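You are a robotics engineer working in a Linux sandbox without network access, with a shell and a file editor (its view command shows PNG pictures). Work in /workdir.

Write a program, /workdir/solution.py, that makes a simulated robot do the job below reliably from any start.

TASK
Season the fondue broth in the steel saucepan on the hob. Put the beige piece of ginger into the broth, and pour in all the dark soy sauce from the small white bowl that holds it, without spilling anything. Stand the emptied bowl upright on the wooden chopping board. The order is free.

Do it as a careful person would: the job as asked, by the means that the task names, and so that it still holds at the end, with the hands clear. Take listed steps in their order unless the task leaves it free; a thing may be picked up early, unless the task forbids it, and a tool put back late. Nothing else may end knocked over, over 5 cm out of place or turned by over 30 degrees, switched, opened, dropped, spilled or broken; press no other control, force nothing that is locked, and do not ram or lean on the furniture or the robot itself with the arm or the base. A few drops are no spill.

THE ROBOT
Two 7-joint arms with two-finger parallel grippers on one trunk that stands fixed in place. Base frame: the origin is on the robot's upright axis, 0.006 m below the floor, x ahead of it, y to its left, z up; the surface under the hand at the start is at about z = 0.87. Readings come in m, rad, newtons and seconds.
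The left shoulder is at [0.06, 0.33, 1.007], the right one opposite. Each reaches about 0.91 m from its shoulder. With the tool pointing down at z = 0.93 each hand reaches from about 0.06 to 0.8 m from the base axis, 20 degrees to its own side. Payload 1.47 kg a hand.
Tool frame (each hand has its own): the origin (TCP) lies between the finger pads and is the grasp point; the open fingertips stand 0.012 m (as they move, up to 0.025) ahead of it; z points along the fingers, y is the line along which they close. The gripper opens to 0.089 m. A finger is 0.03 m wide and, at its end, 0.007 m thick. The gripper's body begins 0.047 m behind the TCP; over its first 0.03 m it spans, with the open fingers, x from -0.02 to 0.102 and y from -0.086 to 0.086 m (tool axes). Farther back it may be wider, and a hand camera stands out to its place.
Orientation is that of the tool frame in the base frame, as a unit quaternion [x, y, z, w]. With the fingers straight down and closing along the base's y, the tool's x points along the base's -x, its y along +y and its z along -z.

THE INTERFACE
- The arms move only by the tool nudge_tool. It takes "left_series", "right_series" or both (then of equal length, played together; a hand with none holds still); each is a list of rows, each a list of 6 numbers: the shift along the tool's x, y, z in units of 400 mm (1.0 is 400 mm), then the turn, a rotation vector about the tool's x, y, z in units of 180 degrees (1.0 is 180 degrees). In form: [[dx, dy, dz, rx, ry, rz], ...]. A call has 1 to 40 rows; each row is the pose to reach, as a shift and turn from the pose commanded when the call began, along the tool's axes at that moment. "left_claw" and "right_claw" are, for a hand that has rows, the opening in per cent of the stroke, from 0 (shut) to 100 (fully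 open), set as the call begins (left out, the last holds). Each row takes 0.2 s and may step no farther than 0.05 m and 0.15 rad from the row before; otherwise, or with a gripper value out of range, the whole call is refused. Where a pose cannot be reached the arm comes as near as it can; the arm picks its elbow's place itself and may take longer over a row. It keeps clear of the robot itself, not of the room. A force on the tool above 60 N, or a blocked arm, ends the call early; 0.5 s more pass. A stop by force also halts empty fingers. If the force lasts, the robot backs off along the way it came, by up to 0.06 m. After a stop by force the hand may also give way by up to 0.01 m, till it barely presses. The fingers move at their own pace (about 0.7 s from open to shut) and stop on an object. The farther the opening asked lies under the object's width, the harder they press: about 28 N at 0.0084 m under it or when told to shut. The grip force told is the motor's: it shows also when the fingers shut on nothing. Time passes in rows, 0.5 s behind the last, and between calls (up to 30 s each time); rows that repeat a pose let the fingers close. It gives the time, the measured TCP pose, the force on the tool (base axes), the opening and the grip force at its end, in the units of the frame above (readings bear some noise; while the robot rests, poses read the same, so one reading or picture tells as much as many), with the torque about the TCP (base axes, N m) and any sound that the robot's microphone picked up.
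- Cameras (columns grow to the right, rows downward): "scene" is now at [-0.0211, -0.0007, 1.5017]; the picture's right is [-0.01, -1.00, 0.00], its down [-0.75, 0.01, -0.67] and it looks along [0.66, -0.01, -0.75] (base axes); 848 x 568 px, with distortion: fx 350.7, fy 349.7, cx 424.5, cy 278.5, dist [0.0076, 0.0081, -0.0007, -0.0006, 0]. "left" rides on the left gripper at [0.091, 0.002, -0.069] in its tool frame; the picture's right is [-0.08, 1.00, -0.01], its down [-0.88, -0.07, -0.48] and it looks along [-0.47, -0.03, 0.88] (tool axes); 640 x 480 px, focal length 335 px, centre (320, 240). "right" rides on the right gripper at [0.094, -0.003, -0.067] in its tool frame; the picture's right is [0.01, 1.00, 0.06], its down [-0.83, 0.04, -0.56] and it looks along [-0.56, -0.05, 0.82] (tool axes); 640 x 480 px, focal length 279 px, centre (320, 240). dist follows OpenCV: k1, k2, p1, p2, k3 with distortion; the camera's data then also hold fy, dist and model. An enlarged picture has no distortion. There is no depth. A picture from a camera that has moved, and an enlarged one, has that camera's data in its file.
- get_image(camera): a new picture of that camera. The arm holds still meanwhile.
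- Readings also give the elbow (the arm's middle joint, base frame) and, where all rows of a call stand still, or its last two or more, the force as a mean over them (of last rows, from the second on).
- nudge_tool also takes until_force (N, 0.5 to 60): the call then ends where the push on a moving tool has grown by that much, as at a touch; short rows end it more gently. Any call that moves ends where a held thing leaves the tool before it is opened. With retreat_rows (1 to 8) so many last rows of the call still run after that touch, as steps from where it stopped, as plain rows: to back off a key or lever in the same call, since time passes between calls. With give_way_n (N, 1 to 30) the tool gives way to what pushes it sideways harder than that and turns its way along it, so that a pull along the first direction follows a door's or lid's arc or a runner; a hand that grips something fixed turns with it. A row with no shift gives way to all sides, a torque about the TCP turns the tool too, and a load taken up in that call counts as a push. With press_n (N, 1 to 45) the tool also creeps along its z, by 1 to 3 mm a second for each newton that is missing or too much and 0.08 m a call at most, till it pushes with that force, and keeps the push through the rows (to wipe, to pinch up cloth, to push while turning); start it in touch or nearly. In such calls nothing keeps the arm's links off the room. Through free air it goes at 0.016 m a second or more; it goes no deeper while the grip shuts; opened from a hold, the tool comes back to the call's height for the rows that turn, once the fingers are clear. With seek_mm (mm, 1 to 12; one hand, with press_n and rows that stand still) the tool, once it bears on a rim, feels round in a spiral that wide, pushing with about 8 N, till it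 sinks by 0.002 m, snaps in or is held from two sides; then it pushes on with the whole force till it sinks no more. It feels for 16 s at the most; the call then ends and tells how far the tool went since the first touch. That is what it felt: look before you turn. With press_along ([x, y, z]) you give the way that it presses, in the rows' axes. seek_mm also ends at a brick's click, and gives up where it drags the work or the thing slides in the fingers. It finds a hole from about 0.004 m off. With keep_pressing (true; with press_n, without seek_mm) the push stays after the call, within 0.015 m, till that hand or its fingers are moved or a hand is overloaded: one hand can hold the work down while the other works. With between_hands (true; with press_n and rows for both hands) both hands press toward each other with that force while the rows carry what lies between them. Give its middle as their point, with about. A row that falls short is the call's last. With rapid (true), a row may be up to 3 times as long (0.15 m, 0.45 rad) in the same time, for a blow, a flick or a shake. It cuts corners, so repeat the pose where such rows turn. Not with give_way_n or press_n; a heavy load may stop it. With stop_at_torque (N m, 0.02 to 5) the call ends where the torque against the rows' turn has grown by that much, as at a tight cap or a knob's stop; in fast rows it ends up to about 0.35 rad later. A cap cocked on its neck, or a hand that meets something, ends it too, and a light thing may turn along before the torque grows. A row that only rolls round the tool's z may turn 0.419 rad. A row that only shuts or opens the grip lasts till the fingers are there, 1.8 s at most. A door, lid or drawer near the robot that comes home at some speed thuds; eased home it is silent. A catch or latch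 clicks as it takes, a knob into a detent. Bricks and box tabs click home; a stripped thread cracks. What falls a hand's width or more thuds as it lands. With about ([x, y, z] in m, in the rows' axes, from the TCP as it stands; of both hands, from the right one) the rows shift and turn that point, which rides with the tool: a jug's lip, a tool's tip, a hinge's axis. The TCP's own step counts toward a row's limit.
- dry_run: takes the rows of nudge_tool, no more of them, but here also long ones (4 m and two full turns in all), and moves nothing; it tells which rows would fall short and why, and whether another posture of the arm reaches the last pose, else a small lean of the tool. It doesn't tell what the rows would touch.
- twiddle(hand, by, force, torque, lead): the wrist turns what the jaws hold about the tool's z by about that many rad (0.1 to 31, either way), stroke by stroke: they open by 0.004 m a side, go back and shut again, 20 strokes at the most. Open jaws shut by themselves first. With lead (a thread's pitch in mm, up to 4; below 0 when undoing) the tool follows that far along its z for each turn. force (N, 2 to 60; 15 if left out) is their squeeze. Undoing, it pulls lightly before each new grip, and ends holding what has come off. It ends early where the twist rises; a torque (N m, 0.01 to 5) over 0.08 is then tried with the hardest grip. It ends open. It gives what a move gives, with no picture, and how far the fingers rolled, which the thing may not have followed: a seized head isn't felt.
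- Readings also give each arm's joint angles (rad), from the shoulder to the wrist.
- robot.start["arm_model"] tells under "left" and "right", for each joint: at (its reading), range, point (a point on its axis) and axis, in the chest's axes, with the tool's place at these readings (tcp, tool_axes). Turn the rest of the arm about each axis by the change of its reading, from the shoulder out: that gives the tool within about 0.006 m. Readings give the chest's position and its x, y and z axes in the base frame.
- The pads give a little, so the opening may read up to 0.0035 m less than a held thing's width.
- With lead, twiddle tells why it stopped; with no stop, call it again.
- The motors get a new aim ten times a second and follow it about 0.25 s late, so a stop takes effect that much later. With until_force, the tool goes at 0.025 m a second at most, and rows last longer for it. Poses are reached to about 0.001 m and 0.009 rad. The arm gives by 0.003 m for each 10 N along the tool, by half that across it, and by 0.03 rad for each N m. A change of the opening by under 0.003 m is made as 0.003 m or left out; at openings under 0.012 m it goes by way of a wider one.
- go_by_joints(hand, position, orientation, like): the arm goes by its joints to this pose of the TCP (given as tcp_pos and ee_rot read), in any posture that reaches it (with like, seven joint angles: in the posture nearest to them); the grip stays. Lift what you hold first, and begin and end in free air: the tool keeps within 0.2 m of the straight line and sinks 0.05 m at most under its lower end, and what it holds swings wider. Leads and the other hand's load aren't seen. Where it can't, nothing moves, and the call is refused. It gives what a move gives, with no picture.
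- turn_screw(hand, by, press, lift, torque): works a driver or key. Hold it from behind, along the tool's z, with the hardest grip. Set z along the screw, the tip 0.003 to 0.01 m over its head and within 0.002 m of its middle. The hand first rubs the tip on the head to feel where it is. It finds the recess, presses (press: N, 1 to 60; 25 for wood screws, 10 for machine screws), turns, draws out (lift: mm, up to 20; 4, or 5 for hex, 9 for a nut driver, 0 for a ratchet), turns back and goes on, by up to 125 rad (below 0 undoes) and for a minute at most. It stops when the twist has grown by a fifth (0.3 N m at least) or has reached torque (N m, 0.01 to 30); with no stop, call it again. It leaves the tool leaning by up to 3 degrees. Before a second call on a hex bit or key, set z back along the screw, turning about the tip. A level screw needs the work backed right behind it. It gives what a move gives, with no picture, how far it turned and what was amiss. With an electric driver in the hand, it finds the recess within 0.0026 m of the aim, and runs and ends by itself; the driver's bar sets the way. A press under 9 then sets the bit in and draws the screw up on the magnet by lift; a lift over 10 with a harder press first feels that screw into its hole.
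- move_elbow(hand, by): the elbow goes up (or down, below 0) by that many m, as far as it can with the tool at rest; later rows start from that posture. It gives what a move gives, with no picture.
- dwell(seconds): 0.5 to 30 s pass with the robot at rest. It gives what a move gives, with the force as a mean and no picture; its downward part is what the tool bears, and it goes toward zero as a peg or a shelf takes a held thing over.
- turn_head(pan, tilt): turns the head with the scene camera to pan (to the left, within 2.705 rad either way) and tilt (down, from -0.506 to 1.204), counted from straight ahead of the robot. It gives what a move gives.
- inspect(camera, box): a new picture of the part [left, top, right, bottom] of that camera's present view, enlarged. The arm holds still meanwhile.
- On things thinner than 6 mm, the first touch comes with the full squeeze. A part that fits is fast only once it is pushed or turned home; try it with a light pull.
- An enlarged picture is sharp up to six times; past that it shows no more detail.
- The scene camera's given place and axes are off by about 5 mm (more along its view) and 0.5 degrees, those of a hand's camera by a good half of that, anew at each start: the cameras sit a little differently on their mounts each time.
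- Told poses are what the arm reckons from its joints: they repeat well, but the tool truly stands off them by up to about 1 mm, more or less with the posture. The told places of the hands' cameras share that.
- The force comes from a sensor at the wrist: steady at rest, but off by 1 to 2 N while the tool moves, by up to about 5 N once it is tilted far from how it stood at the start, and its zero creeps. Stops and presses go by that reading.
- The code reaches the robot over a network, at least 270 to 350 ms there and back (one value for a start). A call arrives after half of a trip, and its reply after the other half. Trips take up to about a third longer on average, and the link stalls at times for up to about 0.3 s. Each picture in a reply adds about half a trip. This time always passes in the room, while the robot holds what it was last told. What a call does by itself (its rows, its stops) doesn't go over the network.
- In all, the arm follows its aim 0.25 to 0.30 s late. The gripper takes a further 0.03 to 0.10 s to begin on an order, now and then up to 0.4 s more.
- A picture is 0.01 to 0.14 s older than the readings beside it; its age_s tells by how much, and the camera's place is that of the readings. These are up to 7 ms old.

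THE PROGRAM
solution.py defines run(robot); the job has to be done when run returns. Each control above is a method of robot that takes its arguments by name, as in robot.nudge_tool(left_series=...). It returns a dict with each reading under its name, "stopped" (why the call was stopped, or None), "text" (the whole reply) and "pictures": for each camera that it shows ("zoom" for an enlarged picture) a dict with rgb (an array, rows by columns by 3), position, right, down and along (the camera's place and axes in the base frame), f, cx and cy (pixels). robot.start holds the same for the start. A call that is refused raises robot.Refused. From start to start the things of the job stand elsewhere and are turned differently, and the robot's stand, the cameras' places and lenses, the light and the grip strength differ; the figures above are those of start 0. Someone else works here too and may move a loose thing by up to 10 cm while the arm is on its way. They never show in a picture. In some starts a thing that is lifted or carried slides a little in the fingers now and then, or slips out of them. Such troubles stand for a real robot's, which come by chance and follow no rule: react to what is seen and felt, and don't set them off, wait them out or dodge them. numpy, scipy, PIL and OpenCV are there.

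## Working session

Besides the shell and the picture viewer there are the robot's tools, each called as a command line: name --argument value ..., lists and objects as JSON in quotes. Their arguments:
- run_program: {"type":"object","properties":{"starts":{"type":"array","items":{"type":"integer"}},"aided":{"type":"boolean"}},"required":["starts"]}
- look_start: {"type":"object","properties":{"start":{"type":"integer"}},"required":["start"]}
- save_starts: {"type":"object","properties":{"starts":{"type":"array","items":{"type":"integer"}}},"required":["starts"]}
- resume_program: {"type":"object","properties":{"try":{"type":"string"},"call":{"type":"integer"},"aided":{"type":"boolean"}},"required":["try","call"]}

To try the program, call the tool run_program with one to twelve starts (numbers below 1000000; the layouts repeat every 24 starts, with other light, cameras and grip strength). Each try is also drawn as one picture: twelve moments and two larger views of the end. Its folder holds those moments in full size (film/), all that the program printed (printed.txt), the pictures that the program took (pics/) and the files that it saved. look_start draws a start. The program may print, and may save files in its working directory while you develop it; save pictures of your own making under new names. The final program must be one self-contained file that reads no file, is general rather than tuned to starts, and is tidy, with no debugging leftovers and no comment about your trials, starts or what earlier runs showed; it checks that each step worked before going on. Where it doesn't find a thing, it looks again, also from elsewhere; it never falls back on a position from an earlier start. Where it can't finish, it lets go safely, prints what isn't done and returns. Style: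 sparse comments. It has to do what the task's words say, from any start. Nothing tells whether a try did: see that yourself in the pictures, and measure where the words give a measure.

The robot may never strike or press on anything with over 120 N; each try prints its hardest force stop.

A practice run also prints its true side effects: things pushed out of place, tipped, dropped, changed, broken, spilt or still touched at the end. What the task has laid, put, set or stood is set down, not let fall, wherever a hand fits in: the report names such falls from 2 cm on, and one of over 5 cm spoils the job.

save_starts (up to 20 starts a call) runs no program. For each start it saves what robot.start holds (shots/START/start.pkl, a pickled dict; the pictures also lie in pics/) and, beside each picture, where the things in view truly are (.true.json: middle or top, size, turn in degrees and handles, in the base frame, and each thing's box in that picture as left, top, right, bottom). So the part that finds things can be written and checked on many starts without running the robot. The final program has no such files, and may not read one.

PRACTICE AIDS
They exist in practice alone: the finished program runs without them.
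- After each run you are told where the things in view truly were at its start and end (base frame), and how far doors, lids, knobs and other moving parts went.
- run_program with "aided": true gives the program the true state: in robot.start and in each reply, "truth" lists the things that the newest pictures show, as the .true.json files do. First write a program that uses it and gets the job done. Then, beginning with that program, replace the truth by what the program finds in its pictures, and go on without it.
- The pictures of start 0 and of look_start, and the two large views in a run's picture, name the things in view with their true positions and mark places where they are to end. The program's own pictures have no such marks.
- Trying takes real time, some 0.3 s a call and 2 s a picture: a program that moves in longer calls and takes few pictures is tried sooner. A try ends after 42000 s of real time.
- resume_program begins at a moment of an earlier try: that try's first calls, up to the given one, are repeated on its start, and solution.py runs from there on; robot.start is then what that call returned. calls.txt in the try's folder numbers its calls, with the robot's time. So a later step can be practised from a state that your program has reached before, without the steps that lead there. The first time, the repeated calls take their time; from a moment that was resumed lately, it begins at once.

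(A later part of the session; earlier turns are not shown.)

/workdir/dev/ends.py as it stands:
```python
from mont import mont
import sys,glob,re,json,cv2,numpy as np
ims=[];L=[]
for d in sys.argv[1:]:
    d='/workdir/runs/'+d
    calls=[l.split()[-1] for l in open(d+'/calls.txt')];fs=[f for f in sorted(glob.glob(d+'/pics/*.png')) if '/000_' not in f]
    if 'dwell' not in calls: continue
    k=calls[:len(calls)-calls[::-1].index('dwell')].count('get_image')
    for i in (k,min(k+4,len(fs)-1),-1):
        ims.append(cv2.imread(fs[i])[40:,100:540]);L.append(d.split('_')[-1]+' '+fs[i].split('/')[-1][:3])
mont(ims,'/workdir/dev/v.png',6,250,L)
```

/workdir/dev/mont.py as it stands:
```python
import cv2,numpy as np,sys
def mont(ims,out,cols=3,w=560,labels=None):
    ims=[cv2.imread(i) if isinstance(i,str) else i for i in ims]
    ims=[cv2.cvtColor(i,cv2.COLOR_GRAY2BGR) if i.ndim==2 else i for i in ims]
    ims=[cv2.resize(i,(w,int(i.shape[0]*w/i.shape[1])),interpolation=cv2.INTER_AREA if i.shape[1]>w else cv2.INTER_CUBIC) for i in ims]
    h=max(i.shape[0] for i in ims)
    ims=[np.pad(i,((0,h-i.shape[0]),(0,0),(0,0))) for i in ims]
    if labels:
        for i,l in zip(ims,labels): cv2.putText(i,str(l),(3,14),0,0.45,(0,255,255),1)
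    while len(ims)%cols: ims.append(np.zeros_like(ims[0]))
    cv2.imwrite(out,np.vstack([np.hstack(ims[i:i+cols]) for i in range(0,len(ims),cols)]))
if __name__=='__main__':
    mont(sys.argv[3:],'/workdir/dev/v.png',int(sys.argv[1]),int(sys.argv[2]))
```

run_program --starts '[120,121,122,123,124,125,126,127,128,129,130,131]'

```text
start 120: the program ran to its end; ended at 295 s after 107 calls; force stops 0; side effects: none; picture: runs/019_start120/film.png
truly, at the start (base frame, m): ginger piece middle [0.656, -0.291, 0.903], turned -75.0 degrees; saucepan middle [0.708, 0.252, 0.926], turned 85.0 degrees; small sauce bowl middle [0.796, -0.101, 0.909], turned -84.0 degrees; chopping board top [0.744, -0.216, 0.892], turned -84.0 degrees; lid middle [0.498, 0.292, 1.084], turned -92.0 degrees; washing-up liquid bottle middle [0.498, 0.292, 0.982], turned -92.0 degrees; tea towel middle [0.438, -0.202, 0.873], its own corners [[0.316, -0.343, 0.871], [0.32, -0.342, 0.873], [0.32, -0.335, 0.874], [0.32, -0.331, 0.876]], 26% lying open; four zone key middle [0.423, 0.156, 0.875], slid to -0.0 (shut 0.0, open 0.001)
truly, at the end (base frame, m): ginger piece middle [0.699, 0.151, 0.932], turned 10.0 degrees; saucepan middle [0.708, 0.252, 0.926], turned 85.0 degrees; small sauce bowl middle [0.803, -0.08, 0.909], turned -70.0 degrees; chopping board top [0.744, -0.216, 0.892], turned -84.0 degrees; lid middle [0.498, 0.292, 1.084], turned -92.0 degrees; washing-up liquid bottle middle [0.498, 0.292, 0.982], turned -92.0 degrees; power key middle [0.445, 0.427, 0.875], slid to -0.0 (shut 0.0, open 0.001); minus key middle [0.441, 0.385, 0.875], slid to -0.0 (shut 0.0, open 0.001); plus key middle [0.438, 0.344, 0.875], slid to -0.0 (shut 0.0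, open 0.001); one zone key middle [0.433, 0.28, 0.875], slid to -0.0 (shut 0.0, open 0.001)
truly, parts that move: four zone key slides from 0 (shut) to 1 (open) mm: -0 at the start, -0 to -0 on the way, -0 at the end; two zone key slides from 0 (shut) to 1 (open) mm: -0 at the start, -0 to -0 on the way, -0 at the end; one zone key slides from 0 (shut) to 1 (open) mm: -0 at the start, -0 to -0 on the way, -0 at the end; three zone key slides from 0 (shut) to 1 (open) mm: -0 at the start, -0 to -0 on the way, -0 at the end; plus key slides from 0 (shut) to 1 (open) mm: -0 at the start, -0 to -0 on the way, -0 at the end; power key slides from 0 (shut) to 1 (open) mm: -0 at the start, -0 to -0 on the way, -0 at the end; minus key slides from 0 (shut) to 1 (open) mm: -0 at the start, -0 to -0 on the way, -0 at the end; spring onion leaf turns from -70 (shut) to 70 (open) degrees: 0 at the start, 0 to 0 on the way, 0 at the end
Done: pour in the soy sauce
Done: stand the bowl on the board
Done: put the ginger into the broth

start 121: the program ran to its end; ended at 248 s after 100 calls; force stops 0; side effects: none; picture: runs/019_start121/film.png
truly, at the start (base frame, m): ginger piece middle [0.687, -0.127, 0.871], turned -78.0 degrees; saucepan middle [0.61, 0.162, 0.894], turned 154.0 degrees; small sauce bowl middle [0.769, -0.041, 0.877], turned 74.0 degrees; chopping board top [0.714, -0.209, 0.86], turned -78.0 degrees; tea towel middle [0.414, -0.212, 0.842], its own corners [[0.314, -0.363, 0.84], [0.318, -0.362, 0.842], [0.317, -0.355, 0.843], [0.317, -0.351, 0.845]], 26% lying open; four zone key middle [0.339, 0.12, 0.844], slid to -0.0 (shut 0.0, open 0.001); three zone key middle [0.337, 0.164, 0.844], slid to -0.0 (shut 0.0, open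 0.001); two zone key middle [0.335, 0.208, 0.844], slid to -0.0 (shut 0.0, open 0.001); spring onion middle [0.589, -0.165, 0.867], turned -78.0 degrees
truly, at the end (base frame, m): ginger piece middle [0.683, 0.123, 0.899], turned 22.0 degrees; saucepan middle [0.61, 0.162, 0.894], turned 154.0 degrees; small sauce bowl middle [0.753, -0.056, 0.877], turned 66.0 degrees; chopping board top [0.714, -0.209, 0.86], turned -78.0 degrees; power key middle [0.326, 0.405, 0.844], slid to -0.0 (shut 0.0, open 0.001); minus key middle [0.328, 0.362, 0.844], slid to -0.0 (shut 0.0, open 0.001); plus key middle [0.33, 0.318, 0.844], slid to -0.0 (shut 0.0, open 0.001)
truly, parts that move: four zone key slides from 0 (shut) to 1 (open) mm: -0 at the start, -0 to -0 on the way, -0 at the end; three zone key slides from 0 (shut) to 1 (open) mm: -0 at the start, -0 to -0 on the way, -0 at the end; two zone key slides from 0 (shut) to 1 (open) mm: -0 at the start, -0 to -0 on the way, -0 at the end; power key slides from 0 (shut) to 1 (open) mm: -0 at the start, -0 to -0 on the way, -0 at the end; minus key slides from 0 (shut) to 1 (open) mm: -0 at the start, -0 to -0 on the way, -0 at the end; plus key slides from 0 (shut) to 1 (open) mm: -0 at the start, -0 to -0 on the way, -0 at the end; spring onion leaf turns from -70 (shut) to 70 (open) degrees: 0 at the start, 0 to 0 on the way, 0 at the end; spring onion leaf turns from -70 (shut) to 70 (open) degrees: 0 at the start, 0 to 0 on the way, 0 at the end
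Done: pour in the soy sauce
Done: stand the bowl on the board
Done: put the ginger into the broth

start 122: the program ran to its end; ended at 267 s after 100 calls; force stops 0; side effects: none; picture: runs/019_start122/film.png
truly, at the start (base frame, m): ginger piece middle [0.636, -0.221, 0.867], turned -98.0 degrees; saucepan middle [0.504, 0.048, 0.89], turned 170.0 degrees; small sauce bowl middle [0.737, -0.166, 0.874], turned -90.0 degrees; chopping board top [0.632, -0.307, 0.857], turned -98.0 degrees; three zone key middle [0.291, 0.073, 0.841], slid to -0.0 (shut 0.0, open 0.001); two zone key middle [0.292, 0.113, 0.841], slid to -0.0 (shut 0.0, open 0.001); four zone key middle [0.29, 0.033, 0.841], slid to -0.0 (shut 0.0, open 0.001); one zone key middle [0.294, 0.153, 0.841], slid to -0.0 (shut 0.0, open 0.001); plus key middle [0.295, 0.215, 0.841], slid to -0.0 (shut 0.0, open 0.001); minus key middle [0.296, 0.255, 0.841], slid to -0.0 (shut 0.0, open 0.001); power key middle [0.297, 0.295, 0.841], slid to -0.0 (shut 0.0, open 0.001)
truly, at the end (base frame, m): ginger piece middle [0.595, 0.034, 0.896], turned 9.0 degrees; saucepan middle [0.504, 0.048, 0.89], turned 170.0 degrees; small sauce bowl middle [0.73, -0.174, 0.874], turned -90.0 degrees; chopping board top [0.632, -0.307, 0.857], turned -98.0 degrees; ladle middle [0.42, 0.484, 0.88], turned 0.0 degrees
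truly, parts that move: three zone key slides from 0 (shut) to 1 (open) mm: -0 at the start, -0 to -0 on the way, -0 at the end; two zone key slides from 0 (shut) to 1 (open) mm: -0 at the start, -0 to -0 on the way, -0 at the end; four zone key slides from 0 (shut) to 1 (open) mm: -0 at the start, -0 to -0 on the way, -0 at the end; one zone key slides from 0 (shut) to 1 (open) mm: -0 at the start, -0 to -0 on the way, -0 at the end; plus key slides from 0 (shut) to 1 (open) mm: -0 at the start, -0 to -0 on the way, -0 at the end; minus key slides from 0 (shut) to 1 (open) mm: -0 at the start, -0 to -0 on the way, -0 at the end; power key slides from 0 (shut) to 1 (open) mm: -0 at the start, -0 to -0 on the way, -0 at the end; spring onion leaf turns from -70 (shut) to 70 (open) degrees: -0 at the start, -0 to -0 on the way, -0 at the end
Done: pour in the soy sauce
Done: stand the bowl on the board
Done: put the ginger into the broth

start 123: the program ran to its end; ended at 262 s after 102 calls; force stops 0; side effects: none; picture: runs/019_start123/film.png
truly, at the start (base frame, m): ginger piece middle [0.727, -0.051, 0.883], turned -81.0 degrees; saucepan middle [0.556, 0.197, 0.906], turned 119.0 degrees; small sauce bowl middle [0.731, -0.123, 0.889], turned -85.0 degrees; chopping board top [0.677, -0.236, 0.872], turned -85.0 degrees; tea towel middle [0.362, -0.224, 0.853], its own corners [[0.252, -0.371, 0.852], [0.256, -0.371, 0.854], [0.255, -0.364, 0.855], [0.255, -0.36, 0.857]], 26% lying open; spring onion middle [0.556, -0.176, 0.88], turned -85.0 degrees; four zone key middle [0.311, 0.122, 0.856], slid to -0.0 (shut 0.0, open 0.001); three zone key middle [0.312, 0.165, 0.856], slid to -0.0 (shut 0.0, open 0.001); spring onion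 middle [0.596, -0.191, 0.88], turned -85.0 degrees; two zone key middle [0.312, 0.209, 0.856], slid to -0.0 (shut 0.0, open 0.001); teaspoon middle [0.611, -0.081, 0.879], turned -5.0 degrees; one zone key middle [0.313, 0.252, 0.856], slid to -0.0 (shut 0.0, open 0.001); spring onion leaf middle [0.624, -0.286, 0.876], turned to 0.0 degrees (shut -70.0, open 70.0); plus key middle [0.314, 0.319, 0.856], slid to -0.0 (shut 0.0, open 0.001); spring onion leaf middle [0.631, -0.279, 0.875], turned to -0.0 degrees (shut -70.0, open 70.0)
truly, at the end (base frame, m): ginger piece middle [0.592, 0.121, 0.913], turned -42.0 degrees; saucepan middle [0.556, 0.197, 0.906], turned 119.0 degrees; small sauce bowl middle [0.667, -0.168, 0.889], turned -41.0 degrees; chopping board top [0.677, -0.236, 0.872], turned -85.0 degrees; power key middle [0.315, 0.406, 0.856], slid to -0.0 (shut 0.0, open 0.001); minus key middle [0.314, 0.362, 0.856], slid to -0.0 (shut 0.0, open 0.001); plus key middle [0.314, 0.319, 0.856], slid to -0.0 (shut 0.0, open 0.001)
truly, parts that move: four zone key slides from 0 (shut) to 1 (open) mm: -0 at the start, -0 to -0 on the way, -0 at the end; three zone key slides from 0 (shut) to 1 (open) mm: -0 at the start, -0 to -0 on the way, -0 at the end; two zone key slides from 0 (shut) to 1 (open) mm: -0 at the start, -0 to -0 on the way, -0 at the end; one zone key slides from 0 (shut) to 1 (open) mm: -0 at the start, -0 to -0 on the way, -0 at the end; spring onion leaf turns from -70 (shut) to 70 (open) degrees: 0 at the start, 0 to 0 on the way, 0 at the end; plus key slides from 0 (shut) to 1 (open) mm: -0 at the start, -0 to -0 on the way, -0 at the end; spring onion leaf turns from -70 (shut) to 70 (open) degrees: -0 at the start, -0 to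 -0 on the way, 0 at the end; power key slides from 0 (shut) to 1 (open) mm: -0 at the start, -0 to -0 on the way, -0 at the end
Done: pour in the soy sauce
Done: stand the bowl on the board
Done: put the ginger into the broth

start 124: the program ran to its end; ended at 262 s after 100 calls; force stops 0; side effects: none; picture: runs/019_start124/film.png
truly, at the start (base frame, m): ginger piece middle [0.624, -0.135, 0.881], turned -86.0 degrees; saucepan middle [0.542, 0.166, 0.904], turned 169.0 degrees; small sauce bowl middle [0.715, -0.05, 0.887], turned 88.0 degrees; chopping board top [0.638, -0.221, 0.87], turned -86.0 degrees; four zone key middle [0.296, 0.132, 0.854], slid to -0.0 (shut 0.0, open 0.001); lid middle [0.536, 0.382, 1.059], turned 29.0 degrees; three zone key middle [0.295, 0.173, 0.854], slid to -0.0 (shut 0.0, open 0.001); tea towel middle [0.347, -0.216, 0.852], its own corners [[0.243, -0.365, 0.85], [0.247, -0.364, 0.852], [0.246, -0.357, 0.853], [0.246, -0.353, 0.855]], 26% lying open; two zone key middle [0.294, 0.214, 0.854], slid to -0.0 (shut 0.0, open 0.001); spring onion middle [0.52, -0.157, 0.878], turned -86.0 degrees
truly, at the end (base frame, m): ginger piece middle [0.616, 0.14, 0.91], turned 17.0 degrees; saucepan middle [0.542, 0.166, 0.904], turned 169.0 degrees; small sauce bowl middle [0.709, -0.061, 0.887], turned 87.0 degrees; chopping board top [0.638, -0.221, 0.87], turned -86.0 degrees; lid middle [0.536, 0.382, 1.059], turned 29.0 degrees; washing-up liquid bottle middle [0.536, 0.382, 0.959], turned 29.0 degrees; power key middle [0.29, 0.398, 0.854], slid to -0.0 (shut 0.0, open 0.001); minus key middle [0.291, 0.357, 0.854], slid to -0.0 (shut 0.0, open 0.001); plus key middle [0.292, 0.317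, 0.854], slid to -0.0 (shut 0.0, open 0.001)
truly, parts that move: four zone key slides from 0 (shut) to 1 (open) mm: -0 at the start, -0 to -0 on the way, -0 at the end; three zone key slides from 0 (shut) to 1 (open) mm: -0 at the start, -0 to -0 on the way, -0 at the end; two zone key slides from 0 (shut) to 1 (open) mm: -0 at the start, -0 to -0 on the way, -0 at the end; power key slides from 0 (shut) to 1 (open) mm: -0 at the start, -0 to -0 on the way, -0 at the end; minus key slides from 0 (shut) to 1 (open) mm: -0 at the start, -0 to -0 on the way, -0 at the end; plus key slides from 0 (shut) to 1 (open) mm: -0 at the start, -0 to -0 on the way, -0 at the end; spring onion leaf turns from -70 (shut) to 70 (open) degrees: 0 at the start, 0 to 0 on the way, 0 at the end; spring onion leaf turns from -70 (shut) to 70 (open) degrees: 0 at the start, 0 to 0 on the way, -0 at the end
Done: pour in the soy sauce
Done: stand the bowl on the board
Done: put the ginger into the broth

start 125: the program ran to its end; ended at 259 s after 100 calls; force stops 0; side effects: none; picture: runs/019_start125/film.png
truly, at the start (base frame, m): ginger piece middle [0.61, -0.392, 0.868], turned -155.0 degrees; saucepan middle [0.562, 0.053, 0.891], turned -173.0 degrees; small sauce bowl middle [0.726, -0.09, 0.875], turned 94.0 degrees; chopping board top [0.656, -0.253, 0.858], turned -77.0 degrees
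truly, at the end (base frame, m): ginger piece middle [0.659, 0.068, 0.898], turned -170.0 degrees; saucepan middle [0.562, 0.053, 0.891], turned -173.0 degrees; small sauce bowl middle [0.694, -0.122, 0.875], turned 17.0 degrees; chopping board top [0.656, -0.253, 0.858], turned -77.0 degrees; power key middle [0.3, 0.359, 0.841], slid to -0.0 (shut 0.0, open 0.001)
truly, parts that move: power key slides from 0 (shut) to 1 (open) mm: -0 at the start, -0 to -0 on the way, -0 at the end; spring onion leaf turns from -70 (shut) to 70 (open) degrees: -0 at the start, -0 to -0 on the way, -0 at the end; spring onion leaf turns from -70 (shut) to 70 (open) degrees: -0 at the start, -0 to -0 on the way, -0 at the end; spring onion leaf turns from -70 (shut) to 70 (open) degrees: 0 at the start, 0 to 0 on the way, 0 at the end; spring onion leaf turns from -70 (shut) to 70 (open) degrees: 0 at the start, 0 to 0 on the way, 0 at the end; spring onion leaf turns from -70 (shut) to 70 (open) degrees: -0 at the start, -0 to -0 on the way, -0 at the end; spring onion leaf turns from -70 (shut) to 70 (open) degrees: -0 at the start, -0 to -0 on the way, -0 at the end; stock box lid turns from 0 (shut) to 150 (open) degrees: -0 at the start, -0 to -0 on the way, -0 at the end
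Done: pour in the soy sauce
Done: stand the bowl on the board
Done: put the ginger into the broth

start 126: the program ran to its end; ended at 281 s after 114 calls; force stops 0; side effects: none; picture: runs/019_start126/film.png
truly, at the start (base frame, m): ginger piece middle [0.596, -0.191, 0.867], turned 74.0 degrees; saucepan middle [0.602, 0.35, 0.89], turned 97.0 degrees; small sauce bowl middle [0.747, 0.025, 0.874], turned -94.0 degrees; chopping board top [0.686, -0.131, 0.857], turned -78.0 degrees; tea towel middle [0.396, -0.15, 0.839], its own corners [[0.303, -0.303, 0.837], [0.308, -0.302, 0.839], [0.306, -0.296, 0.84], [0.306, -0.292, 0.842]], 26% lying open; lid middle [0.426, 0.352, 0.929], turned -14.0 degrees
truly, at the end (base frame, m): ginger piece middle [0.614, 0.266, 0.896], turned 30.0 degrees; saucepan middle [0.602, 0.35, 0.89], turned 97.0 degrees; small sauce bowl middle [0.732, 0.003, 0.874], turned -103.0 degrees; chopping board top [0.686, -0.131, 0.857], turned -78.0 degrees; lid middle [0.426, 0.352, 0.929], turned -14.0 degrees; curry jar middle [0.426, 0.352, 0.888], turned -14.0 degrees; minus key middle [0.295, 0.411, 0.841], slid to -0.0 (shut 0.0, open 0.001); power key middle [0.291, 0.452, 0.841], slid to -0.0 (shut 0.0, open 0.001); plus key middle [0.298, 0.369, 0.841], slid to -0.0 (shut 0.0, open 0.001)
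truly, parts that move: minus key slides from 0 (shut) to 1 (open) mm: -0 at the start, -0 to -0 on the way, -0 at the end; power key slides from 0 (shut) to 1 (open) mm: -0 at the start, -0 to -0 on the way, -0 at the end; plus key slides from 0 (shut) to 1 (open) mm: -0 at the start, -0 to -0 on the way, -0 at the end; spring onion leaf turns from -70 (shut) to 70 (open) degrees: 0 at the start, 0 to 0 on the way, 0 at the end; spring onion leaf turns from -70 (shut) to 70 (open) degrees: -0 at the start, -0 to -0 on the way, -0 at the end; spring onion leaf turns from -70 (shut) to 70 (open) degrees: 0 at the start, -0.1 to 0 on the way, -0 at the end; spring onion leaf turns from -70 (shut) to 70 (open) degrees: -0 at the start, -0 to -0 on the way, -0 at the end; spring onion leaf turns from -70 (shut) to 70 (open) degrees: 0 at the start, -0.1 to 0 on the way, -0 at the end
A step failed: the bowl slipped out
Done: pour in the soy sauce
Done: stand the bowl on the board
Done: put the ginger into the broth

start 127: the program ran to its end; ended at 262 s after 101 calls; force stops 0; side effects: none; picture: runs/019_start127/film.png
truly, at the start (base frame, m): ginger piece middle [0.547, -0.334, 0.871], turned 99.0 degrees; saucepan middle [0.591, 0.23, 0.893], turned 111.0 degrees; small sauce bowl middle [0.715, -0.175, 0.877], turned -95.0 degrees; chopping board top [0.644, -0.274, 0.86], turned -95.0 degrees; three zone key middle [0.334, 0.14, 0.844], slid to -0.0 (shut 0.0, open 0.001); four zone key middle [0.332, 0.1, 0.844], slid to -0.0 (shut 0.0, open 0.001); two zone key middle [0.335, 0.18, 0.844], slid to -0.0 (shut 0.0, open 0.001); one zone key middle [0.337, 0.22, 0.844], slid to -0.0 (shut 0.0, open 0.001); plus key middle [0.34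, 0.281, 0.844], slid to -0.0 (shut 0.0, open 0.001); tea towel middle [0.358, -0.244, 0.842], its own corners [[0.245, -0.383, 0.841], [0.249, -0.383, 0.842], [0.249, -0.376, 0.844], [0.249, -0.372, 0.846]], 26% lying open; spring onion middle [0.54, -0.197, 0.868], turned -95.0 degrees; minus key middle [0.342, 0.321, 0.844], slid to -0.0 (shut 0.0, open 0.001)
truly, at the end (base frame, m): ginger piece middle [0.621, 0.145, 0.899], turned -154.0 degrees; saucepan middle [0.591, 0.23, 0.893], turned 111.0 degrees; small sauce bowl middle [0.724, -0.155, 0.877], turned -72.0 degrees; chopping board top [0.644, -0.274, 0.86], turned -95.0 degrees; power key middle [0.344, 0.361, 0.844], slid to -0.0 (shut 0.0, open 0.001); minus key middle [0.342, 0.321, 0.844], slid to -0.0 (shut 0.0, open 0.001)
truly, parts that move: three zone key slides from 0 (shut) to 1 (open) mm: -0 at the start, -0 to -0 on the way, -0 at the end; four zone key slides from 0 (shut) to 1 (open) mm: -0 at the start, -0 to -0 on the way, -0 at the end; two zone key slides from 0 (shut) to 1 (open) mm: -0 at the start, -0 to -0 on the way, -0 at the end; one zone key slides from 0 (shut) to 1 (open) mm: -0 at the start, -0 to -0 on the way, -0 at the end; plus key slides from 0 (shut) to 1 (open) mm: -0 at the start, -0 to -0 on the way, -0 at the end; minus key slides from 0 (shut) to 1 (open) mm: -0 at the start, -0 to -0 on the way, -0 at the end; power key slides from 0 (shut) to 1 (open) mm: -0 at the start, -0 to -0 on the way, -0 at the end; spring onion leaf turns from -70 (shut) to 70 (open) degrees: 0 at the start, 0 to 0 on the way, 0 at the end
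Done: pour in the soy sauce
Done: stand the bowl on the board
Done: put the ginger into the broth

start 128: the program ran to its end; ended at 254 s after 100 calls; force stops 0; side effects: none; picture: runs/019_start128/film.png
truly, at the start (base frame, m): ginger piece middle [0.653, -0.199, 0.877], turned -93.0 degrees; saucepan middle [0.521, 0.105, 0.9], turned 164.0 degrees; small sauce bowl middle [0.759, -0.145, 0.883], turned 35.0 degrees; chopping board top [0.656, -0.285, 0.866], turned -93.0 degrees; tea towel middle [0.358, -0.298, 0.848], its own corners [[0.251, -0.444, 0.846], [0.256, -0.443, 0.848], [0.255, -0.437, 0.849], [0.255, -0.432, 0.851]], 26% lying open; two zone key middle [0.315, 0.129, 0.85], slid to -0.0 (shut 0.0, open 0.001); three zone key middle [0.315, 0.088, 0.85], slid to -0.0 (shut 0.0, open 0.001); spring onion middle [0.547, -0.209, 0.874], turned -93.0 degrees; one zone key middle [0.315, 0.169, 0.85], slid to -0.0 (shut 0.0, open 0.001); four zone key middle [0.316, 0.048, 0.85], slid to -0.0 (shut 0.0, open 0.001); plus key middle [0.315, 0.231, 0.85], slid to -0.0 (shut 0.0, open 0.001); spring onion middle [0.584, -0.23, 0.874], turned -93.0 degrees; minus key middle [0.315, 0.271, 0.85], slid to -0.0 (shut 0.0, open 0.001)
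truly, at the end (base frame, m): ginger piece middle [0.615, 0.081, 0.906], turned -154.0 degrees; saucepan middle [0.521, 0.105, 0.9], turned 164.0 degrees; small sauce bowl middle [0.738, -0.153, 0.883], turned 41.0 degrees; chopping board top [0.656, -0.285, 0.866], turned -93.0 degrees; power key middle [0.315, 0.312, 0.85], slid to -0.0 (shut 0.0, open 0.001); ladle middle [0.433, 0.505, 0.884], turned 2.0 degrees; tea towel middle [0.358, -0.298, 0.848], its own corners [[0.251, -0.444, 0.846], [0.256, -0.443, 0.848], [0.255, -0.437, 0.849], [0.255, -0.432, 0.851]], 26% lying open
truly, parts that move: two zone key slides from 0 (shut) to 1 (open) mm: -0 at the start, -0 to -0 on the way, -0 at the end; three zone key slides from 0 (shut) to 1 (open) mm: -0 at the start, -0 to -0 on the way, -0 at the end; one zone key slides from 0 (shut) to 1 (open) mm: -0 at the start, -0 to -0 on the way, -0 at the end; four zone key slides from 0 (shut) to 1 (open) mm: -0 at the start, -0 to -0 on the way, -0 at the end; plus key slides from 0 (shut) to 1 (open) mm: -0 at the start, -0 to -0 on the way, -0 at the end; minus key slides from 0 (shut) to 1 (open) mm: -0 at the start, -0 to -0 on the way, -0 at the end; power key slides from 0 (shut) to 1 (open) mm: -0 at the start, -0 to -0 on the way, -0 at the end; spring onion leaf turns from -70 (shut) to 70 (open) degrees: 0 at the start, 0 to 0 on the way, 0 at the end
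Done: pour in the soy sauce
Done: stand the bowl on the board
Done: put the ginger into the broth

start 129: the program ran to its end; ended at 252 s after 101 calls; force stops 0; side effects: none; picture: runs/019_start129/film.png
truly, at the start (base frame, m): ginger piece middle [0.656, -0.148, 0.871], turned -77.0 degrees; saucepan middle [0.515, 0.155, 0.893], turned 161.0 degrees; small sauce bowl middle [0.72, -0.112, 0.877], turned -77.0 degrees; chopping board top [0.684, -0.229, 0.86], turned -77.0 degrees; four zone key middle [0.304, 0.112, 0.844], slid to -0.0 (shut 0.0, open 0.001); three zone key middle [0.302, 0.153, 0.844], slid to -0.0 (shut 0.0, open 0.001); two zone key middle [0.3, 0.193, 0.844], slid to -0.0 (shut 0.0, open 0.001); one zone key middle [0.299, 0.233, 0.844], slid to -0.0 (shut 0.0, open 0.001)
truly, at the end (base frame, m): ginger piece middle [0.6, 0.129, 0.9], turned 29.0 degrees; saucepan middle [0.515, 0.155, 0.893], turned 161.0 degrees; small sauce bowl middle [0.729, -0.077, 0.877], turned -68.0 degrees; chopping board top [0.684, -0.229, 0.86], turned -77.0 degrees; power key middle [0.293, 0.375, 0.844], slid to -0.0 (shut 0.0, open 0.001); minus key middle [0.294, 0.335, 0.844], slid to -0.0 (shut 0.0, open 0.001)
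truly, parts that move: four zone key slides from 0 (shut) to 1 (open) mm: -0 at the start, -0 to -0 on the way, -0 at the end; three zone key slides from 0 (shut) to 1 (open) mm: -0 at the start, -0 to -0 on the way, -0 at the end; two zone key slides from 0 (shut) to 1 (open) mm: -0 at the start, -0 to -0 on the way, -0 at the end; one zone key slides from 0 (shut) to 1 (open) mm: -0 at the start, -0 to -0 on the way, -0 at the end; power key slides from 0 (shut) to 1 (open) mm: -0 at the start, -0 to -0 on the way, -0 at the end; minus key slides from 0 (shut) to 1 (open) mm: -0 at the start, -0 to -0 on the way, -0 at the end; spring onion leaf turns from -70 (shut) to 70 (open) degrees: 0 at the start, 0 to 0 on the way, 0 at the end; spring onion leaf turns from -70 (shut) to 70 (open) degrees: 0 at the start, 0 to 0 on the way, 0 at the end
Done: pour in the soy sauce
Done: stand the bowl on the board
Done: put the ginger into the broth

start 130: the program ran to its end; ended at 266 s after 101 calls; force stops 0; side effects: none; picture: runs/019_start130/film.png
truly, at the start (base frame, m): ginger piece middle [0.754, 0.242, 0.888], turned -89.0 degrees; saucepan middle [0.764, -0.269, 0.911], turned -109.0 degrees; small sauce bowl middle [0.585, 0.025, 0.894], turned -93.0 degrees; chopping board top [0.675, 0.2, 0.877], turned 91.0 degrees; lid middle [0.448, 0.443, 0.946], turned 167.0 degrees; lid middle [0.577, 0.766, 1.029], turned 96.0 degrees; lid middle [0.528, -0.29, 0.946], turned -1.0 degrees; curry jar middle [0.448, 0.443, 0.903], turned 167.0 degrees; stock box lid middle [0.481, -0.116, 0.869], turned to -0.0 degrees (shut 0.0, open 150.0); stock cube box middle [0.48, -0.115, 0.862], turned 86.0 degrees; cumin jar middle [0.528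, -0.29, 0.903], turned -1.0 degrees; soy sauce bottle middle [0.577, 0.766, 0.945], turned 96.0 degrees; garlic clove middle [0.596, 0.5, 0.869], turned 108.0 degrees; garlic clove middle [0.61, 0.535, 0.869], turned -142.0 degrees
truly, at the end (base frame, m): ginger piece middle [0.759, -0.133, 0.917], turned -88.0 degrees; saucepan middle [0.764, -0.269, 0.911], turned -109.0 degrees; small sauce bowl middle [0.607, 0.068, 0.894], turned -84.0 degrees; chopping board top [0.675, 0.2, 0.877], turned 91.0 degrees; lid middle [0.448, 0.443, 0.946], turned 167.0 degrees; curry jar middle [0.448, 0.443, 0.903], turned 167.0 degrees; lid middle [0.528, -0.29, 0.946], turned -1.0 degrees; cumin jar middle [0.528, -0.29, 0.903], turned -1.0 degrees
truly, parts that move: stock box lid turns from 0 (shut) to 150 (open) degrees: -0 at the start, -0 to -0 on the way, -0 at the end; spring onion leaf turns from -70 (shut) to 70 (open) degrees: 0 at the start, 0 to 0 on the way, 0 at the end; spring onion leaf turns from -70 (shut) to 70 (open) degrees: 0 at the start, 0 to 0 on the way, 0 at the end; spring onion leaf turns from -70 (shut) to 70 (open) degrees: 0 at the start, 0 to 0 on the way, 0 at the end; spring onion leaf turns from -70 (shut) to 70 (open) degrees: 0 at the start, 0 to 0 on the way, 0 at the end; spring onion leaf turns from -70 (shut) to 70 (open) degrees: 0 at the start, 0 to 0 on the way, 0 at the end; spring onion leaf turns from -70 (shut) to 70 (open) degrees: 0 at the start, 0 to 0 on the way, 0 at the end; four zone key slides from 0 (shut) to 1 (open) mm: -0 at the start, -0 to -0 on the way, -0 at the end
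Done: pour in the soy sauce
Done: stand the bowl on the board
Done: put the ginger into the broth

start 131: the program ran to its end; ended at 253 s after 100 calls; force stops 0; side effects: none; picture: runs/019_start131/film.png
truly, at the start (base frame, m): ginger piece middle [0.557, -0.342, 0.889], turned -134.0 degrees; saucepan middle [0.562, 0.202, 0.912], turned 112.0 degrees; small sauce bowl middle [0.729, -0.098, 0.895], turned 106.0 degrees; chopping board top [0.642, -0.241, 0.878], turned -93.0 degrees; four zone key middle [0.296, 0.114, 0.861], slid to -0.0 (shut 0.0, open 0.001); three zone key middle [0.296, 0.156, 0.861], slid to -0.0 (shut 0.0, open 0.001); two zone key middle [0.296, 0.197, 0.861], slid to -0.0 (shut 0.0, open 0.001); one zone key middle [0.296, 0.239, 0.861], slid to -0.0 (shut 0.0, open 0.001); plus key middle [0.297, 0.302, 0.861], slid to -0.0 (shut 0.0, open 0.001); minus key middle [0.297, 0.344, 0.861], slid to -0.0 (shut 0.0, open 0.001); teaspoon middle [0.596, -0.078, 0.884], turned -12.0 degrees; power key middle [0.297, 0.385, 0.861], slid to -0.0 (shut 0.0, open 0.001); spring onion middle [0.53, -0.166, 0.885], turned -93.0 degrees
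truly, at the end (base frame, m): ginger piece middle [0.62, 0.119, 0.918], turned -135.0 degrees; saucepan middle [0.562, 0.202, 0.912], turned 112.0 degrees; small sauce bowl middle [0.723, -0.102, 0.895], turned 104.0 degrees; chopping board top [0.642, -0.241, 0.878], turned -93.0 degrees; power key middle [0.297, 0.385, 0.861], slid to -0.0 (shut 0.0, open 0.001); minus key middle [0.297, 0.344, 0.861], slid to -0.0 (shut 0.0, open 0.001); plus key middle [0.297, 0.302, 0.861], slid to -0.0 (shut 0.0, open 0.001)
truly, parts that move: four zone key slides from 0 (shut) to 1 (open) mm: -0 at the start, -0 to -0 on the way, -0 at the end; three zone key slides from 0 (shut) to 1 (open) mm: -0 at the start, -0 to -0 on the way, -0 at the end; two zone key slides from 0 (shut) to 1 (open) mm: -0 at the start, -0 to -0 on the way, -0 at the end; one zone key slides from 0 (shut) to 1 (open) mm: -0 at the start, -0 to -0 on the way, -0 at the end; plus key slides from 0 (shut) to 1 (open) mm: -0 at the start, -0 to -0 on the way, -0 at the end; minus key slides from 0 (shut) to 1 (open) mm: -0 at the start, -0 to -0 on the way, -0 at the end; power key slides from 0 (shut) to 1 (open) mm: -0 at the start, -0 to -0 on the way, -0 at the end; spring onion leaf turns from -70 (shut) to 70 (open) degrees: 0 at the start, 0 to 0 on the way, 0 at the end
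Done: pour in the soy sauce
Done: stand the bowl on the board
Done: put the ginger into the broth
```

```bash
cd /workdir/dev; python ends.py $(cd ../runs; ls -d 019_*); sed -n '38,66p' ../runs/019_start126/calls.txt | tr '\n' ';'; echo; ls ../runs/019_start126/pics | grep png | sed -n '20,34p' | tr '\n' ' '
```

```text
38 60.7 s nudge_tool;39 87.6 s nudge_tool;40 87.9 s get_image;41 90.3 s nudge_tool;42 90.6 s get_image;43 93.0 s nudge_tool;44 93.3 s get_image;45 99.8 s nudge_tool;46 100.2 s get_image;47 104.2 s nudge_tool;48 104.4 s get_image;49 106.3 s nudge_tool;50 108.8 s nudge_tool;51 110.5 s nudge_tool;52 112.7 s nudge_tool;53 117.0 s nudge_tool;54 117.3 s get_image;55 119.8 s nudge_tool;56 120.0 s get_image;57 122.4 s nudge_tool;58 122.8 s get_image;59 129.3 s nudge_tool;60 129.7 s get_image;61 133.7 s nudge_tool;62 134.0 s get_image;63 135.8 s nudge_tool;64 138.5 s nudge_tool;65 146.2 s nudge_tool;66 146.5 s get_image;
051_right.png 053_right.png 056_right.png 059_right.png 061_right.png 069_right.png 072_right.png 074_right.png 077_right.png 079_right.png 085_right.png 098_right.png 101_right.png 103_right.png 105_right.png 
```

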